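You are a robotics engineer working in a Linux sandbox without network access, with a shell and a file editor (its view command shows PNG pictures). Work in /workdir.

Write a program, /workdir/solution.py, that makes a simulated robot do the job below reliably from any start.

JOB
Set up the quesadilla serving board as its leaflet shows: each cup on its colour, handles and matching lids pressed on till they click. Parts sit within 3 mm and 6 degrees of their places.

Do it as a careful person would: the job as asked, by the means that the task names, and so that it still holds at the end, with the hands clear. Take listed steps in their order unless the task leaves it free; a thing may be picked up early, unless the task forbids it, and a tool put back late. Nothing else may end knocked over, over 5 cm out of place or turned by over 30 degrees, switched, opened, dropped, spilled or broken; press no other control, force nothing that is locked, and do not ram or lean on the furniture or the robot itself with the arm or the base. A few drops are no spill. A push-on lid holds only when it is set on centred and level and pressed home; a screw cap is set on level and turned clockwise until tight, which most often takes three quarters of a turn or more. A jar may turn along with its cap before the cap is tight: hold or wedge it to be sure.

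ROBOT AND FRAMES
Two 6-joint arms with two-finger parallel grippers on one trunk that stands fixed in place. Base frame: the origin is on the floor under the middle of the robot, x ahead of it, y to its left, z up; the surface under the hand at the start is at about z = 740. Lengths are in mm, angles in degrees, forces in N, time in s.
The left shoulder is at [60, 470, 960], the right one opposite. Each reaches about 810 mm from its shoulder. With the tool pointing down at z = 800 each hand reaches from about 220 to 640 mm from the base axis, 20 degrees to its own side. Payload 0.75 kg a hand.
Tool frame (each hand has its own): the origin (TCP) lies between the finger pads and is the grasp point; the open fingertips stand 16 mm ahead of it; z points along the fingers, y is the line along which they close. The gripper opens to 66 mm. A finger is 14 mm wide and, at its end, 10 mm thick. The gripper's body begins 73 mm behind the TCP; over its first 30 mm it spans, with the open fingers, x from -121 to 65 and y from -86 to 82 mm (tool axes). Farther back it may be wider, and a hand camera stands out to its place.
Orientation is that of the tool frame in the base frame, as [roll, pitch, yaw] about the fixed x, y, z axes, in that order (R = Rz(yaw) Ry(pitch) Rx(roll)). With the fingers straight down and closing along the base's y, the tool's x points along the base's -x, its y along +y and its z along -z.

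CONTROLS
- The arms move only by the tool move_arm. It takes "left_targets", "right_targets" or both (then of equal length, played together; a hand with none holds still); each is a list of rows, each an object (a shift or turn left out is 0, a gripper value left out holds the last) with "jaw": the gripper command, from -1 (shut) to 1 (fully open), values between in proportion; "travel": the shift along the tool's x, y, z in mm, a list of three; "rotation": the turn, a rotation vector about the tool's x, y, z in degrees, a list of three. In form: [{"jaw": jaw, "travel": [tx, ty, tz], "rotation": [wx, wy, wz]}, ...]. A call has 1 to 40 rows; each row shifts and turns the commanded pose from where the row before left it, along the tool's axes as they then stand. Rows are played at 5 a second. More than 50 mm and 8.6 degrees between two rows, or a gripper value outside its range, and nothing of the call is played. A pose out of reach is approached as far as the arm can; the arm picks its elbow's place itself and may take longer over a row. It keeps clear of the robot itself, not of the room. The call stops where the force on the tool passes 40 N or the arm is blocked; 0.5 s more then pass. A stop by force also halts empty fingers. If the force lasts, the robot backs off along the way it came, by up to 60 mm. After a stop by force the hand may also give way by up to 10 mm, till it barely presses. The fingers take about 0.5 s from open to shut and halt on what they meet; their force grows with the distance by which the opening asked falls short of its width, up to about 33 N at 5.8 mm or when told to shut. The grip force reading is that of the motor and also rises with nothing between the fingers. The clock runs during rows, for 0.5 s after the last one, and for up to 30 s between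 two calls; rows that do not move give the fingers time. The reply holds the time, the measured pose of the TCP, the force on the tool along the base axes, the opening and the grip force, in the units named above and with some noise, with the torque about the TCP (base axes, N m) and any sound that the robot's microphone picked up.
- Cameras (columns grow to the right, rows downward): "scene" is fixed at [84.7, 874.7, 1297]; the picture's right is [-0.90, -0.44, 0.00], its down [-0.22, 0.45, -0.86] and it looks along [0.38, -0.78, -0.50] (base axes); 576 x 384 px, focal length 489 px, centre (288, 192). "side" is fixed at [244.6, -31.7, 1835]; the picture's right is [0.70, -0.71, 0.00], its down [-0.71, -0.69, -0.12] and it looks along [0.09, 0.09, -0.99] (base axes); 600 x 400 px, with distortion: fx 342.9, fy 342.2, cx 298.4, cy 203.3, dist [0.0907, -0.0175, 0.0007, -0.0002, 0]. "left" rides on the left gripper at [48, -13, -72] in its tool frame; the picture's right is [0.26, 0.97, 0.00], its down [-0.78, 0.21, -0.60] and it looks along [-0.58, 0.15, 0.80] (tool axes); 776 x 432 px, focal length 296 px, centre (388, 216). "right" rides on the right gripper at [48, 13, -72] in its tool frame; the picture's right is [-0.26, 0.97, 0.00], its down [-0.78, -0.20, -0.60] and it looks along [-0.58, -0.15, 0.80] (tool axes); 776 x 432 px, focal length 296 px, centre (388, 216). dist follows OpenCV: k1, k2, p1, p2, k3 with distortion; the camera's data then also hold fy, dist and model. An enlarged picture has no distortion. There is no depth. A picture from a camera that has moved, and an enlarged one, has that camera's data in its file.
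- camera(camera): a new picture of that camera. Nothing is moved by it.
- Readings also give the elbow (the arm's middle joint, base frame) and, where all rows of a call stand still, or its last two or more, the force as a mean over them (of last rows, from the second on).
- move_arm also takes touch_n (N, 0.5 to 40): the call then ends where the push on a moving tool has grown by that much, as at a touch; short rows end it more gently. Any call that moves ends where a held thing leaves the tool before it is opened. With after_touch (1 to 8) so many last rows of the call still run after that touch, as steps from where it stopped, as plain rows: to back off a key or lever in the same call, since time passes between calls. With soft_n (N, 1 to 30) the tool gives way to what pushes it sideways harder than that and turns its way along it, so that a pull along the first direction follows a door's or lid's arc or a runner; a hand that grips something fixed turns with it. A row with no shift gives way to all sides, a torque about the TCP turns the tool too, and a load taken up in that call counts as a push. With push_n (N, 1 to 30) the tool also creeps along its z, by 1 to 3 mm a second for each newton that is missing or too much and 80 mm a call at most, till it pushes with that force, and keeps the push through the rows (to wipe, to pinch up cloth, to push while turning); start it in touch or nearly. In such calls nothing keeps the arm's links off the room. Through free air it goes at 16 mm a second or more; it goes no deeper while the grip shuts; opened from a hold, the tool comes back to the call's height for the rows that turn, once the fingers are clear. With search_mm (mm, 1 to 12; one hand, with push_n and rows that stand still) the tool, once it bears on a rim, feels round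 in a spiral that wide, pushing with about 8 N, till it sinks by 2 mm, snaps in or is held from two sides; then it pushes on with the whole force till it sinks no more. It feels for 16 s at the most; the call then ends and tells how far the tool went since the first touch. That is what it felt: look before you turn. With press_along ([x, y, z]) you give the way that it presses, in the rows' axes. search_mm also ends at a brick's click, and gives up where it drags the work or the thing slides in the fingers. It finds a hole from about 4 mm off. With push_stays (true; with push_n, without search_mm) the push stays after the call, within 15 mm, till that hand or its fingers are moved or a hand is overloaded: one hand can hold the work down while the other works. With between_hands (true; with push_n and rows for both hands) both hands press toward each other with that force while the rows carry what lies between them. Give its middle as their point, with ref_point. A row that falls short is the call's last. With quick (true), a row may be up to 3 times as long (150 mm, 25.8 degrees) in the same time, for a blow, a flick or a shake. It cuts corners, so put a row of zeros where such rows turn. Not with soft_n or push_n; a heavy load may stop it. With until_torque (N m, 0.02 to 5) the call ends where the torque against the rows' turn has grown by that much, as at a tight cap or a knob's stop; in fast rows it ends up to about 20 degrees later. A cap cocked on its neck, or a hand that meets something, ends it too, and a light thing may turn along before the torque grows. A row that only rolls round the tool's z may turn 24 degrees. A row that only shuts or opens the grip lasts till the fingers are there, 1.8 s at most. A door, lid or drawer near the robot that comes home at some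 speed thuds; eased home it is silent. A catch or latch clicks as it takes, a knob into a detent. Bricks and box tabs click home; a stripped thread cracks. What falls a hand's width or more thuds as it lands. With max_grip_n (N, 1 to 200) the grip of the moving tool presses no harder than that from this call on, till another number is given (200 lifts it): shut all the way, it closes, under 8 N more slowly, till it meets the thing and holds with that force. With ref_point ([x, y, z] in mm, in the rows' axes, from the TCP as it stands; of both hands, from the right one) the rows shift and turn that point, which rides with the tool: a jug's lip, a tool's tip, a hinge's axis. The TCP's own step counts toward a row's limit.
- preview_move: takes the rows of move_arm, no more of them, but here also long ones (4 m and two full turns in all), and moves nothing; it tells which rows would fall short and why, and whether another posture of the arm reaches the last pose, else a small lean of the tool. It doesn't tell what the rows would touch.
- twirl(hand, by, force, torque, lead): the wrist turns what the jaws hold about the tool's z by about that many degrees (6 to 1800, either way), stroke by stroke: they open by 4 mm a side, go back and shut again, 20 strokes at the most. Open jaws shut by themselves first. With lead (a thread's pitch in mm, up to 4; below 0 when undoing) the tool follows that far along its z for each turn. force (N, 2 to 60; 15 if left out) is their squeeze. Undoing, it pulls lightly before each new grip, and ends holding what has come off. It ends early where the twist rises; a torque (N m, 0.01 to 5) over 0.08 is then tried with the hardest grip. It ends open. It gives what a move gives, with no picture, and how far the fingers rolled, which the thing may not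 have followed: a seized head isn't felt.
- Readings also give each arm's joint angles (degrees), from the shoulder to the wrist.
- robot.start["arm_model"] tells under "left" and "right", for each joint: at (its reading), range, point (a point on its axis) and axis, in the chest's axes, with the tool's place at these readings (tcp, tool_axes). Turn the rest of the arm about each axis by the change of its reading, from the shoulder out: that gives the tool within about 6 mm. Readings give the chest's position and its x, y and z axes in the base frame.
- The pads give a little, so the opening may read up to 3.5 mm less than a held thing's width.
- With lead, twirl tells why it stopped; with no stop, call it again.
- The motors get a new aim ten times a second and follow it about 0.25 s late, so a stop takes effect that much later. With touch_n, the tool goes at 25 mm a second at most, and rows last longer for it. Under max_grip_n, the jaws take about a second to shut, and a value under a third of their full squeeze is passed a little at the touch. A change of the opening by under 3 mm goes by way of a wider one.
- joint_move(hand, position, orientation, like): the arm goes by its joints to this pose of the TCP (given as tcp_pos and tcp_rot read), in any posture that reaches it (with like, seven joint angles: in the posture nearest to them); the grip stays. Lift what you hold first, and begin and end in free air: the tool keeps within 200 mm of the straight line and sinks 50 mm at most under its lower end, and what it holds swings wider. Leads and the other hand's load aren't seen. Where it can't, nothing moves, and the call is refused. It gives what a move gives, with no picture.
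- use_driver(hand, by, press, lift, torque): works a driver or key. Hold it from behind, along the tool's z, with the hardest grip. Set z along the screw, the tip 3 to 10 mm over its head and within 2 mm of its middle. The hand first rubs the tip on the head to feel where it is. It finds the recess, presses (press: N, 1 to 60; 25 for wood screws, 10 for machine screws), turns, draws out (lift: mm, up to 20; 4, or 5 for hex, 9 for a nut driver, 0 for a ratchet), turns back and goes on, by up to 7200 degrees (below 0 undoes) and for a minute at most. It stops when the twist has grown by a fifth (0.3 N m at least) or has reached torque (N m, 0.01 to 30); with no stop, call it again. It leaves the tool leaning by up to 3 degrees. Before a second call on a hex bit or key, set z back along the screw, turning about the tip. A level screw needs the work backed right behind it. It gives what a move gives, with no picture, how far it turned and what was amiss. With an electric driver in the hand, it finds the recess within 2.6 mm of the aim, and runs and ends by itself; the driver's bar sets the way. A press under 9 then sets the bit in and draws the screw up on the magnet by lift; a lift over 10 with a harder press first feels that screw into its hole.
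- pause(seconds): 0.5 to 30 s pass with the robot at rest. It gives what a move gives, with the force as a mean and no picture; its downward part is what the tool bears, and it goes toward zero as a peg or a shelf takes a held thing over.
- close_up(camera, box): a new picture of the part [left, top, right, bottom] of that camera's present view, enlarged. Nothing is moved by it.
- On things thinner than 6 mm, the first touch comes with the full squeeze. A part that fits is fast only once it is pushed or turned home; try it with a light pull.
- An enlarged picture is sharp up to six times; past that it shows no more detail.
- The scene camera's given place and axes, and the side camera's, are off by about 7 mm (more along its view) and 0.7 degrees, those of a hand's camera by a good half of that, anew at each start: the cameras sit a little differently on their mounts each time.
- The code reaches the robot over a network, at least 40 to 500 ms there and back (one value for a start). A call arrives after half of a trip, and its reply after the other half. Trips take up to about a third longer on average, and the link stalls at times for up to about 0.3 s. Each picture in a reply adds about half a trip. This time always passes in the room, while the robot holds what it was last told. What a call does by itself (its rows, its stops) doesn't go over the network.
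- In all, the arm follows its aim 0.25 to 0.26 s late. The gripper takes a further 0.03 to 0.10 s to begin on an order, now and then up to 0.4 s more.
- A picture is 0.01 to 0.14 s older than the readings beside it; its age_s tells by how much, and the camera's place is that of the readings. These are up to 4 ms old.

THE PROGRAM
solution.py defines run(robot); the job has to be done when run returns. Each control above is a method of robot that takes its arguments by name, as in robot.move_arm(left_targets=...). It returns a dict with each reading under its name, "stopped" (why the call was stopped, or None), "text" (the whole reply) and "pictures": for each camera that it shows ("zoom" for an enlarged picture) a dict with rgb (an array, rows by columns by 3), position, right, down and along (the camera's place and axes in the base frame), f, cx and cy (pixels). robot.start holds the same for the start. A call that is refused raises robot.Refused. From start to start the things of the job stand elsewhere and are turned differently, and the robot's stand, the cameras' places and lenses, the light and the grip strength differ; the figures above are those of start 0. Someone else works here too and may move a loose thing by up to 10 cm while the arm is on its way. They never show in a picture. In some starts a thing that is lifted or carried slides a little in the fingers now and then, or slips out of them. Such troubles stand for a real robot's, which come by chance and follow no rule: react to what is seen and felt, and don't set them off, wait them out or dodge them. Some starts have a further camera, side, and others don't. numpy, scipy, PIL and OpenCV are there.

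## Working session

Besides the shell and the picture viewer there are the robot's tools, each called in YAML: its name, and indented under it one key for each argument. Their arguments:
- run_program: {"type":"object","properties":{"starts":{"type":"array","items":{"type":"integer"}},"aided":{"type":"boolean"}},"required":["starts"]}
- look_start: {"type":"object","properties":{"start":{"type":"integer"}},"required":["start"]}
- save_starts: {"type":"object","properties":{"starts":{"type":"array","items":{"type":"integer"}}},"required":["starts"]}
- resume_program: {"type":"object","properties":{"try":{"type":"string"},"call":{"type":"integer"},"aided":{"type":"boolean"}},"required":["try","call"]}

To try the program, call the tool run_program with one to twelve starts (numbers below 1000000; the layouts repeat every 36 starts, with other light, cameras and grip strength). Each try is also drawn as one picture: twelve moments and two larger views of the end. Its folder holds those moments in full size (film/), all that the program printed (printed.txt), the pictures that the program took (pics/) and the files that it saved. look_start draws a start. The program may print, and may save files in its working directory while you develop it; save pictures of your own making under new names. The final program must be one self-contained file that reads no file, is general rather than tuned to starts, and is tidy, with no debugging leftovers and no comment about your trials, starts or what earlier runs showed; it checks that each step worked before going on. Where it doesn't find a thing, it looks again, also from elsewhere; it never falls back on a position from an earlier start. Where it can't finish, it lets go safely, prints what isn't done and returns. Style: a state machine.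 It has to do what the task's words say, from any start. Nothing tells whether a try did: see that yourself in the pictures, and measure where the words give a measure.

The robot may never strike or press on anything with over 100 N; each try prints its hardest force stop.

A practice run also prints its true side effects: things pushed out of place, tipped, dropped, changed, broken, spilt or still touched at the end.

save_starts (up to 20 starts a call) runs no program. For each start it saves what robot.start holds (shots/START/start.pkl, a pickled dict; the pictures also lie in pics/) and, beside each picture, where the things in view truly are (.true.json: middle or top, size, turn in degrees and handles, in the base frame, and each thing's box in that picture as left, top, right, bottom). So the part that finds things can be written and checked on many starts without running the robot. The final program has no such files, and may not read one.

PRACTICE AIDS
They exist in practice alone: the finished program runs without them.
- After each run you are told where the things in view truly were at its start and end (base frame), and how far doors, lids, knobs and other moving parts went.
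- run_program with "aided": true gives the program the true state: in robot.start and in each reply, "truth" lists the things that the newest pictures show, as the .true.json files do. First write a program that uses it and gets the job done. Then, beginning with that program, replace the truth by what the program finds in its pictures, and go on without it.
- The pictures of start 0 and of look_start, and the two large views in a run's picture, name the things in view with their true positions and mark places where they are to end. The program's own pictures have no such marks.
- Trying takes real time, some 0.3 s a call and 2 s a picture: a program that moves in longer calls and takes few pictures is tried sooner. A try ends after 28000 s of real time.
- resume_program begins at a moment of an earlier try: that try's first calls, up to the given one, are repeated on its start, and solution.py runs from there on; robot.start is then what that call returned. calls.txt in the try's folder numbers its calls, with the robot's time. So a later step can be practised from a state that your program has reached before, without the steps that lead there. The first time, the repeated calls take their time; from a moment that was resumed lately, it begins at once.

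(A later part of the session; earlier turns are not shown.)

```bash
cd /workdir/dev; cat rec.py snaps.py lg.sh mo.py; ls /workdir/runs | tail -30
```

```text
"dev only: record every call and reply; replay them offline"
import pickle, numpy as np, cv2, os, time
class Recorder:
    def __init__(s,robot):
        s._r=robot; s.start=robot.start; s.Refused=robot.Refused; s.n=0; s.f=open('rec.pkl','wb'); pickle.dump(('start',{},robot.start),s.f); s.t=0; s.truth=None
    def __getattr__(s,name):
        fn=getattr(s._r,name)
        def call(**k):
            t=time.time()
            try: r=fn(**k)
            except s.Refused as e:
                pickle.dump((name,k,str(e)),s.f); s.f.flush(); raise
            s.n+=1; s.t+=time.time()-t
            q=dict(r)
            if r.get('pictures') and r.get('truth'): s.truth=r['truth']
            if r.get('pictures'): q['pictures']={c:{**p,'rgb':cv2.imencode('.png',p['rgb'],[cv2.IMWRITE_PNG_COMPRESSION,1])[1]} for c,p in r['pictures'].items()}
            pickle.dump((name,k,q),s.f); s.f.flush(); return r
        return call
def load(path):
    out=[]
    with open(os.path.join(path,'rec.pkl'),'rb') as f:
        while True:
            try: out.append(pickle.load(f))
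            except EOFError: return out
def unpack(r):
    if isinstance(r,dict) and r.get('pictures'):
        r=dict(r); r['pictures']={c:{**p,'rgb':p['rgb'] if p['rgb'].ndim==3 else cv2.imdecode(p['rgb'],1)} for c,p in r['pictures'].items()}
    return r
class End(BaseException): pass
class Replay:
    class Refused(Exception): pass
    def __init__(s,path,stop=10**9):
        s.log=load(path); s.start=s.log[0][2]; s.n=0; s.i=0; s.stop=stop
    def __getattr__(s,name):
        def call(**k):
            s.i+=1
            if s.i>=len(s.log) or s.n>=s.stop: raise End('end of record')
            nm,kk,r=s.log[s.i]
            if nm!=name or set(kk)!=set(k): raise End(f'diverged at {s.n+1}: {name} {list(k)} vs {nm} {list(kk)}')
            if isinstance(r,str): raise s.Refused(r)
            s.n+=1; return unpack(r)
        return call
"views of a run with the things as believed then"
import pickle, rec, sol as S, numpy as np
KINDS={k.title:k for k in [S.BOARD,S.RACK,S.HANDLE,S.DIVIDER,S.SPOON,S.QUESADILLA,*S.CUPS.values(),*S.LIDS.values()]}
class Run:
        s.snaps=[]
        with open(path+'/snaps.pkl','rb') as f:
            try:
                while True: s.snaps.append(pickle.load(f))
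            except EOFError: pass
        s.calls=[c for c in rec.load(path) if not isinstance(c[2],str)]; s.by={x['n']:x for x in s.snaps}
        s.cal={x['hand']:x['cal'] for x in s.snaps}
    def picture(s,x): return rec.unpack(s.calls[x['n']][2])['pictures'][x['hand']]
    def view(s,x):
        C=S.Calibration(x['hand']); C.values,C.mount=s.cal[x['hand']] if x['state']=='CALIBRATE' else x['cal']
        return C.view(s.picture(x),S.fingers(round(x['op'])))
    def world(s,x):
        W=S.World(); allt=[W.board,W.rack]+W.parts
        for t,(name,T,c) in zip(allt,x['things']):
            t.carrier=t.local=None
            if T is not None: t.put(T,{'board':W.board,'rack':W.rack}.get(c))
            t.where=c
        return W,allt
#!/bin/bash
# lg.sh RUN [from to]: short log, or the full log between two call numbers
d=$(ls -d /workdir/runs/$1* /tmp/mock/$1 2>/dev/null|head -1)
if [ -z "$2" ]; then grep -e '=====' -e 'play push' -e '!!' -e 'RELEASE' -e heard -e 'out of reach' -e checked -e shown -e 'spot' $d/log.txt | sed -e 's/ | stopped in row . (.* hand)//' -e 's/play push_n=/P/' -e 's/ search_mm=/s/' -e 's/ grip [0-9.]*//' -e 's/the \(left\|right\) went:/went/' -e 's/  */ /g' | cut -c1-170
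else awk -v a=$2 -v b=$3 '$1>=a && $1<=b' $d/log.txt | sed 's/  */ /g' | cut -c1-220; fi
import sys,cv2,dbg
d=sys.argv[1]; ids=[int(x) for x in sys.argv[2].split(',')]; cols=int(sys.argv[3]) if len(sys.argv)>3 else 2; s=float(sys.argv[4]) if len(sys.argv)>4 else 1
dbg.grid([cv2.imread(f'{d}/dbg/{i:03d}.jpg') for i in ids],cols,s=s)
002_start4
003_start4
004_start4
005_start14
005_start4
005_start6
006_start6
007_start4
008_start0
008_start13
008_start9
009_start13
009_start9
010_start9
011_start9
012_start9
013_start9
014_start0
015_start2
016_start15
017_start5
018_start1
018_start9
019_start15
019_start3
```

```bash
cd /workdir/runs; for r in 005_start4 005_start6 006_start6 007_start4 008_start0 008_start13 008_start9 009_start13 009_start9 010_start9 011_start9 012_start9 013_start9; do f=$r/log.txt; [ -f $f ] || f=$r/printed.txt; echo "## $r $(grep -c spoon $f)"; grep -A14 '===== spoon' $f | grep -e '=====' -e 'max_grip' | head -4 | cut -c1-150; done; ls -la /workdir/dev/old | head -20
```

```text
## 005_start4 0
## 005_start6 0
## 006_start6 0
## 007_start4 0
## 008_start0 0
## 008_start13 0
## 008_start9 0
## 009_start13 0
## 009_start9 0
## 010_start9 3
## 011_start9 0
## 012_start9 3
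## 013_start9 42
491 ===== spoon from [344.1 305.4 744.1] to [105.0  63.0]  left cost 4.8 lean 40 tip 0
502 play max_grip_n=200 [344.6 298.8 816.1] op 3.7 grip 33.3 F [-0.7  0.5  3.4] 
547 ===== spoon from [345.8 357.1 743.1] to [105.0   0.0]  left cost 2.3 lean 32 tip 0
557 play max_grip_n=200 [344.5 352.3 817.0] op 3.5 grip 32.8 F [-0.1  0.6  4.8] 
total 96
drwxr-xr-x 2 agent agent  4096 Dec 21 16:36 .
drwxr-xr-x 4 agent agent  4096 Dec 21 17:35 ..
-rw-r--r-- 1 agent agent 19331 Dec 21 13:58 p1_geom.py
-rw-r--r-- 1 agent agent  7338 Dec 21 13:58 p2_shapes.py
-rw-r--r-- 1 agent agent 10470 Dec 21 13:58 p3_seeing.py
-rw-r--r-- 1 agent agent  9345 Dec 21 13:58 p4_arm.py
-rw-r--r-- 1 agent agent  5790 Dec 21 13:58 p5_plan.py
-rw-r--r-- 1 agent agent  4424 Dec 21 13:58 p6_world.py
-rw-r--r-- 1 agent agent 19362 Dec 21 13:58 p7_job.py
```

```bash
cd /workdir/runs; awk '$1>=500 && $1<=600' 013_start9/log.txt | sed 's/  */ /g' | grep -e spoon -e '!!' -e 'play' | cut -c1-190 | head -50
```

```text
502 play max_grip_n=200 [344.6 298.8 816.1] op 3.7 grip 33.3 F [-0.7 0.5 3.4] 
505 fit 196 spoon sup 0.43 seen 24 share 0.25 d [-0.1 -0.3 -1.2 0.2 0.3 -0.2] at [344.4 308.3 785.3]
505 fit 197 spoon sup 0.46 seen 22 share 0.23 d [ 0.9 0.1 -6.1 0.2 -1.4 -0.1] at [344.7 307.2 780.4]
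507 fit 198 spoon sup 0.54 seen 24 share 0.24 d [-0.5 -0.4 -0.1 -0.4 0.5 0.0] at [386.0 173.2 844.8]
507 fit 199 spoon sup 0.50 seen 25 share 0.25 d [-0.1 -0.2 -0.0 -0.1 0.0 0.1] at [386.5 173.3 844.8]
511 fit 201 spoon sup 0.63 seen 25 share 0.24 d [-0.4 -0.2 0.1 -0.1 0.2 0.3] at [338.7 21.3 802.2]
511 fit 202 spoon sup 0.59 seen 25 share 0.25 d [-2.9 -0.3 0.1 -0.2 2.1 0.2] at [337.1 19.4 802.2]
528 play push_n=10 search_mm=3 [344.8 22.2 836.3] op 3.8 grip 32.8 F [-4.3 4.4 11.0] the left went: [2.7, -2.2, -0.7]
528 !! INSERT: the spoon does not go down into its place
535 fit 204 spoon sup 0.53 seen 24 share 0.24 d [ 1.3 -0.5 -0.2 -0.4 -0.3 0.2] at [488.3 -59.5 812.9]
535 fit 205 spoon sup 0.53 seen 23 share 0.23 d [ 0.4 -0.7 -0.3 -0.6 0.5 0.3] at [488.5 -60.4 812.9]
537 fit 207 spoon sup 0.55 seen 24 share 0.24 d [-0.1 0.2 0.1 0.2 -0.1 -0.2] at [486.6 -56.6 773.2]
537 fit 208 spoon sup 0.51 seen 24 share 0.24 d [-0.9 0.0 0.0 0.0 0.6 -0.0] at [486.8 -57.3 773.1]
542 play push_n=10 search_mm=3 [489.2 -52.2 819.7] op 3.7 grip 33.0 F [-6.1 4.0 1.4] the left went: [0.1, -0.7, -16.1] | stopped in row 3 (left hand): sank
543 play max_grip_n=200.0 [489.6 -52.4 819.9] op 12.6 grip 0.0 F [ 4.4 -3.6 -1.4] 
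547 fit 211 spoon sup 0.58 seen 76 share 0.81 d [ 1.8 0.1 -0.1 0.9 -0.6 0.8] at [487.6 -56.8 749.8]
547 ===== spoon from [345.8 357.1 743.1] to [105.0 0.0] left cost 2.3 lean 32 tip 0
557 play max_grip_n=200 [344.5 352.3 817.0] op 3.5 grip 32.8 F [-0.1 0.6 4.8] 
560 fit 214 spoon sup 0.48 seen 19 share 0.21 d [ 0.7 0.3 -1.7 1.0 0.0 -0.1] at [345.7 359.6 784.9]
560 fit 215 spoon sup 0.53 seen 19 share 0.20 d [ 0.8 0.1 -6.1 0.2 -0.9 0.0] at [345.5 359.5 780.6]
562 fit 216 spoon sup 0.52 seen 20 share 0.19 d [-0.4 -0.6 0.9 -0.8 0.0 0.3] at [422.7 -60.4 841.6]
562 fit 217 spoon sup 0.50 seen 21 share 0.20 d [-5.5 -0.5 2.4 -0.6 4.4 -0.0] at [422.5 -65.5 843.1]
564 fit 219 spoon sup 0.53 seen 20 share 0.19 d [-0.1 -0.3 -0.1 -0.2 0.0 0.1] at [427.6 -55.6 773.2]
564 fit 220 spoon sup 0.53 seen 22 share 0.22 d [-4.3 -0.4 -0.1 -0.3 3.4 0.1] at [427.6 -59.8 773.2]
572 play max_grip_n=200.0 [424.9 -50.4 822.6] op 12.8 grip 0.1 F [ 1.5 -1.4 1.4] 
576 fit 223 spoon sup 0.56 seen 64 share 0.85 d [ 0.8 -0.5 -0.3 0.3 0.7 0.1] at [425.4 -57.6 750.1]
576 ===== spoon from [347.9 409.2 742.8] to [105.0 -63.0] left cost 1.5 lean 16 tip 0
584 play max_grip_n=200 [344.7 414.2 820.7] op 3.7 grip 32.4 F [0.1 0.6 4.5] 
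587 fit 226 spoon sup 0.63 seen 91 share 0.74 d [-2.1 0.3 1.3 -0.2 0.2 -1.2] at [344.7 410.3 789.0]
587 fit 227 spoon sup 0.65 seen 90 share 0.74 d [-2.7 0.1 3.0 0.1 -0.9 -0.6] at [344.8 409.7 790.7]
589 fit 228 spoon sup 0.68 seen 92 share 0.74 d [-0.6 -0.1 0.8 0.1 -0.0 -0.6] at [360.8 -56.4 839.5]
589 fit 229 spoon sup 0.70 seen 91 share 0.73 d [-1.0 -0.2 1.8 0.3 -0.3 -0.5] at [360.8 -56.0 840.5]
591 fit 231 spoon sup 0.62 seen 92 share 0.74 d [ 0.2 -0.1 -0.4 -0.1 -0.2 -0.8] at [362.5 -58.0 774.3]
591 fit 232 spoon sup 0.62 seen 90 share 0.73 d [ 0.4 -0.1 -0.7 -0.1 -0.1 -0.9] at [362.5 -58.1 774.0]
591 !! ALIGN: the board is not where it was
```

```bash
cd /workdir/dev; grep -n "fit .* spoon\|checked spoon\|===== spoon\|RELEASE" /workdir/runs/019_start15/log.txt | sed 's/  */ /g' | awk '/===== spoon/{f=1} f' | cut -c1-150 | head -40
```

```text
790:580 ===== spoon from [309.0 345.5 743.9] to [105.0 63.0] left cost 5.4 lean 40 open 21
811:602 fit 226 spoon sup 0.74 seen 120 share 0.53 d [-1.1 0.1 0.1 -0.0 0.6 -0.0] at [419.0 87.7 863.7]
812:602 fit 227 spoon sup 0.74 seen 120 share 0.53 d [-12.9 0.1 1.8 -0.0 15.5 -0.0] at [419.0 87.7 863.7]
813:602 fit 228 spoon sup 0.74 seen 120 share 0.53 d [ 10.8 0.1 1.5 -0.1 -14.3 -0.0] at [418.9 87.7 863.7]
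814:602 fit 229 spoon sup 0.56 seen 105 share 0.47 d [-22.1 0.5 -2.0 0.5 20.2 0.0] at [424.8 88.0 857.2]
815:602 fit 230 spoon sup 0.35 seen 148 share 0.66 d [10.2 -0.1 -1.1 0.0 -1.8 0.0] at [405.3 87.5 863.6]
820:606 fit 231 spoon sup 0.70 seen 56 share 0.48 d [ 1.1 -0.0 -0.6 -0.3 -1.4 -0.1] at [466.6 -75.5 837.0]
821:606 fit 232 spoon sup 0.84 seen 48 share 0.42 d [ 1.7 0.2 -1.1 0.1 0.4 0.0] at [466.8 -76.2 836.5]
824:608 fit 234 spoon sup 0.54 seen 45 share 0.39 d [ 0.8 -0.2 -0.5 -0.7 -1.4 -0.1] at [468.9 -78.8 767.9]
825:608 fit 235 spoon sup 0.66 seen 50 share 0.44 d [ 4.3 0.1 3.9 -0.2 -10.2 -0.1] at [469.3 -82.3 772.2]
832:612 -- RELEASE height -3.1 off [ 0.4 -1.8]
842:621 fit 239 spoon sup 0.60 seen 172 share 0.83 d [-0.0 0.3 -0.4 1.0 -0.4 5.6] at [470.0 -76.1 749.5]
843:621 checked spoon [-0.0 0.3 -0.4 1.0 -0.4 5.6] NOT OK TRUE [ 0.1 0.2 -2.3] yaw 0 tilt 0
844:621 ===== spoon from [470.0 -76.1 749.5] to [105.0 63.0] right cost 0.4 lean 8 open 21
849:626 fit 241 spoon sup 0.76 seen 63 share 0.83 d [ 1.1 0.5 0.0 0.0 -0.0 -4.4] at [469.6 -76.1 750.5]
852:628 fit 243 spoon sup 0.87 seen 68 share 0.84 d [ 0.1 -0.0 0.0 0.0 -0.0 0.0] at [469.5 -76.1 750.6]
866:641 fit 244 spoon sup 0.68 seen 84 share 0.45 d [-1.9 -0.2 -0.6 -0.6 2.7 -0.0] at [421.5 -89.7 861.5]
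867:641 fit 245 spoon sup 0.68 seen 84 share 0.44 d [ 9.9 -0.2 0.7 -0.6 -12.0 -0.0] at [421.5 -89.7 861.6]
868:641 fit 246 spoon sup 0.70 seen 84 share 0.44 d [-13.6 -0.2 1.1 -0.6 17.3 -0.0] at [421.3 -89.7 861.4]
869:641 fit 247 spoon sup 0.38 seen 69 share 0.39 d [-1.3 -0.2 -0.3 -0.3 -8.4 0.0] at [443.5 -89.7 868.4]
870:641 fit 248 spoon sup 0.34 seen 115 share 0.52 d [ 4.0 0.2 -2.9 -0.2 2.5 0.0] at [392.2 -90.2 867.9]
875:645 fit 249 spoon sup 0.72 seen 50 share 0.56 d [ 0.2 -0.2 0.6 -0.0 -1.1 -0.1] at [468.7 -74.9 836.7]
876:645 fit 250 spoon sup 0.74 seen 49 share 0.54 d [ 0.4 -0.1 1.0 -0.1 -1.7 -0.0] at [468.7 -75.1 837.1]
879:647 fit 252 spoon sup 0.72 seen 49 share 0.54 d [-0.1 0.0 0.2 0.1 -0.3 -0.1] at [469.4 -73.9 777.8]
880:647 fit 253 spoon sup 0.71 seen 49 share 0.54 d [ 0.1 0.0 0.6 0.0 -0.8 -0.0] at [469.4 -74.0 778.2]
889:654 fit 255 spoon sup 0.79 seen 30 share 0.32 d [ 0.6 0.3 0.4 0.2 -0.9 -0.0] at [470.1 -74.4 750.3]
890:654 fit 256 spoon sup 0.80 seen 31 share 0.33 d [ 2.9 0.0 0.7 -0.0 -2.9 0.0] at [469.8 -76.7 750.6]
892:654 -- RELEASE height -0.2 off [1.6 0.5]
902:663 fit 260 spoon sup 0.80 seen 119 share 0.84 d [ 0.1 0.4 -0.0 0.2 0.6 -6.8] at [469.2 -75.3 750.6]
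903:663 checked spoon [ 0.1 0.4 -0.0 0.2 0.6 -6.8] NOT OK TRUE [ 0.1 1.2 -2.3] yaw -9 tilt 0
904:663 ===== spoon from [469.2 -75.3 750.6] to [105.0 63.0] right cost 0.3 lean 8 open 21
907:665 fit 262 spoon sup 0.80 seen 61 share 0.83 d [ 0.7 0.3 0.0 0.0 0.0 -2.3] at [469.3 -75.5 750.7]
910:667 fit 264 spoon sup 0.90 seen 69 share 0.85 d [ 0.3 -0.0 0.0 -0.0 -0.0 1.0] at [469.1 -75.9 750.9]
924:680 fit 265 spoon sup 0.65 seen 77 share 0.40 d [-1.3 0.0 -0.7 -0.2 2.7 0.1] at [422.2 -89.7 862.4]
925:680 fit 266 spoon sup 0.63 seen 76 share 0.40 d [ 10.5 0.0 0.3 -0.2 -11.9 0.1] at [422.4 -89.7 862.5]
926:680 fit 267 spoon sup 0.63 seen 76 share 0.40 d [-12.8 0.0 1.4 -0.3 16.4 0.1] at [422.0 -89.7 862.5]
927:680 fit 268 spoon sup 0.63 seen 77 share 0.40 d [ 21.6 0.0 4.5 -0.1 -26.1 0.0] at [422.4 -89.7 862.8]
928:680 fit 269 spoon sup 0.30 seen 99 share 0.45 d [ 3.8 0.1 -1.6 0.1 4.5 -0.0] at [394.1 -89.8 869.4]
933:684 fit 270 spoon sup 0.78 seen 41 share 0.46 d [ 0.5 -0.0 0.6 0.2 -1.5 -0.1] at [469.1 -73.8 836.6]
934:684 fit 271 spoon sup 0.72 seen 44 share 0.45 d [ 3.1 -0.5 7.5 -0.4 -5.8 -0.0] at [468.6 -76.5 843.5]
```

```bash
cd /workdir/dev; python mo.py /workdir/runs/019_start15 239,243,252,255 2 1
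```

```text
(no output)
```

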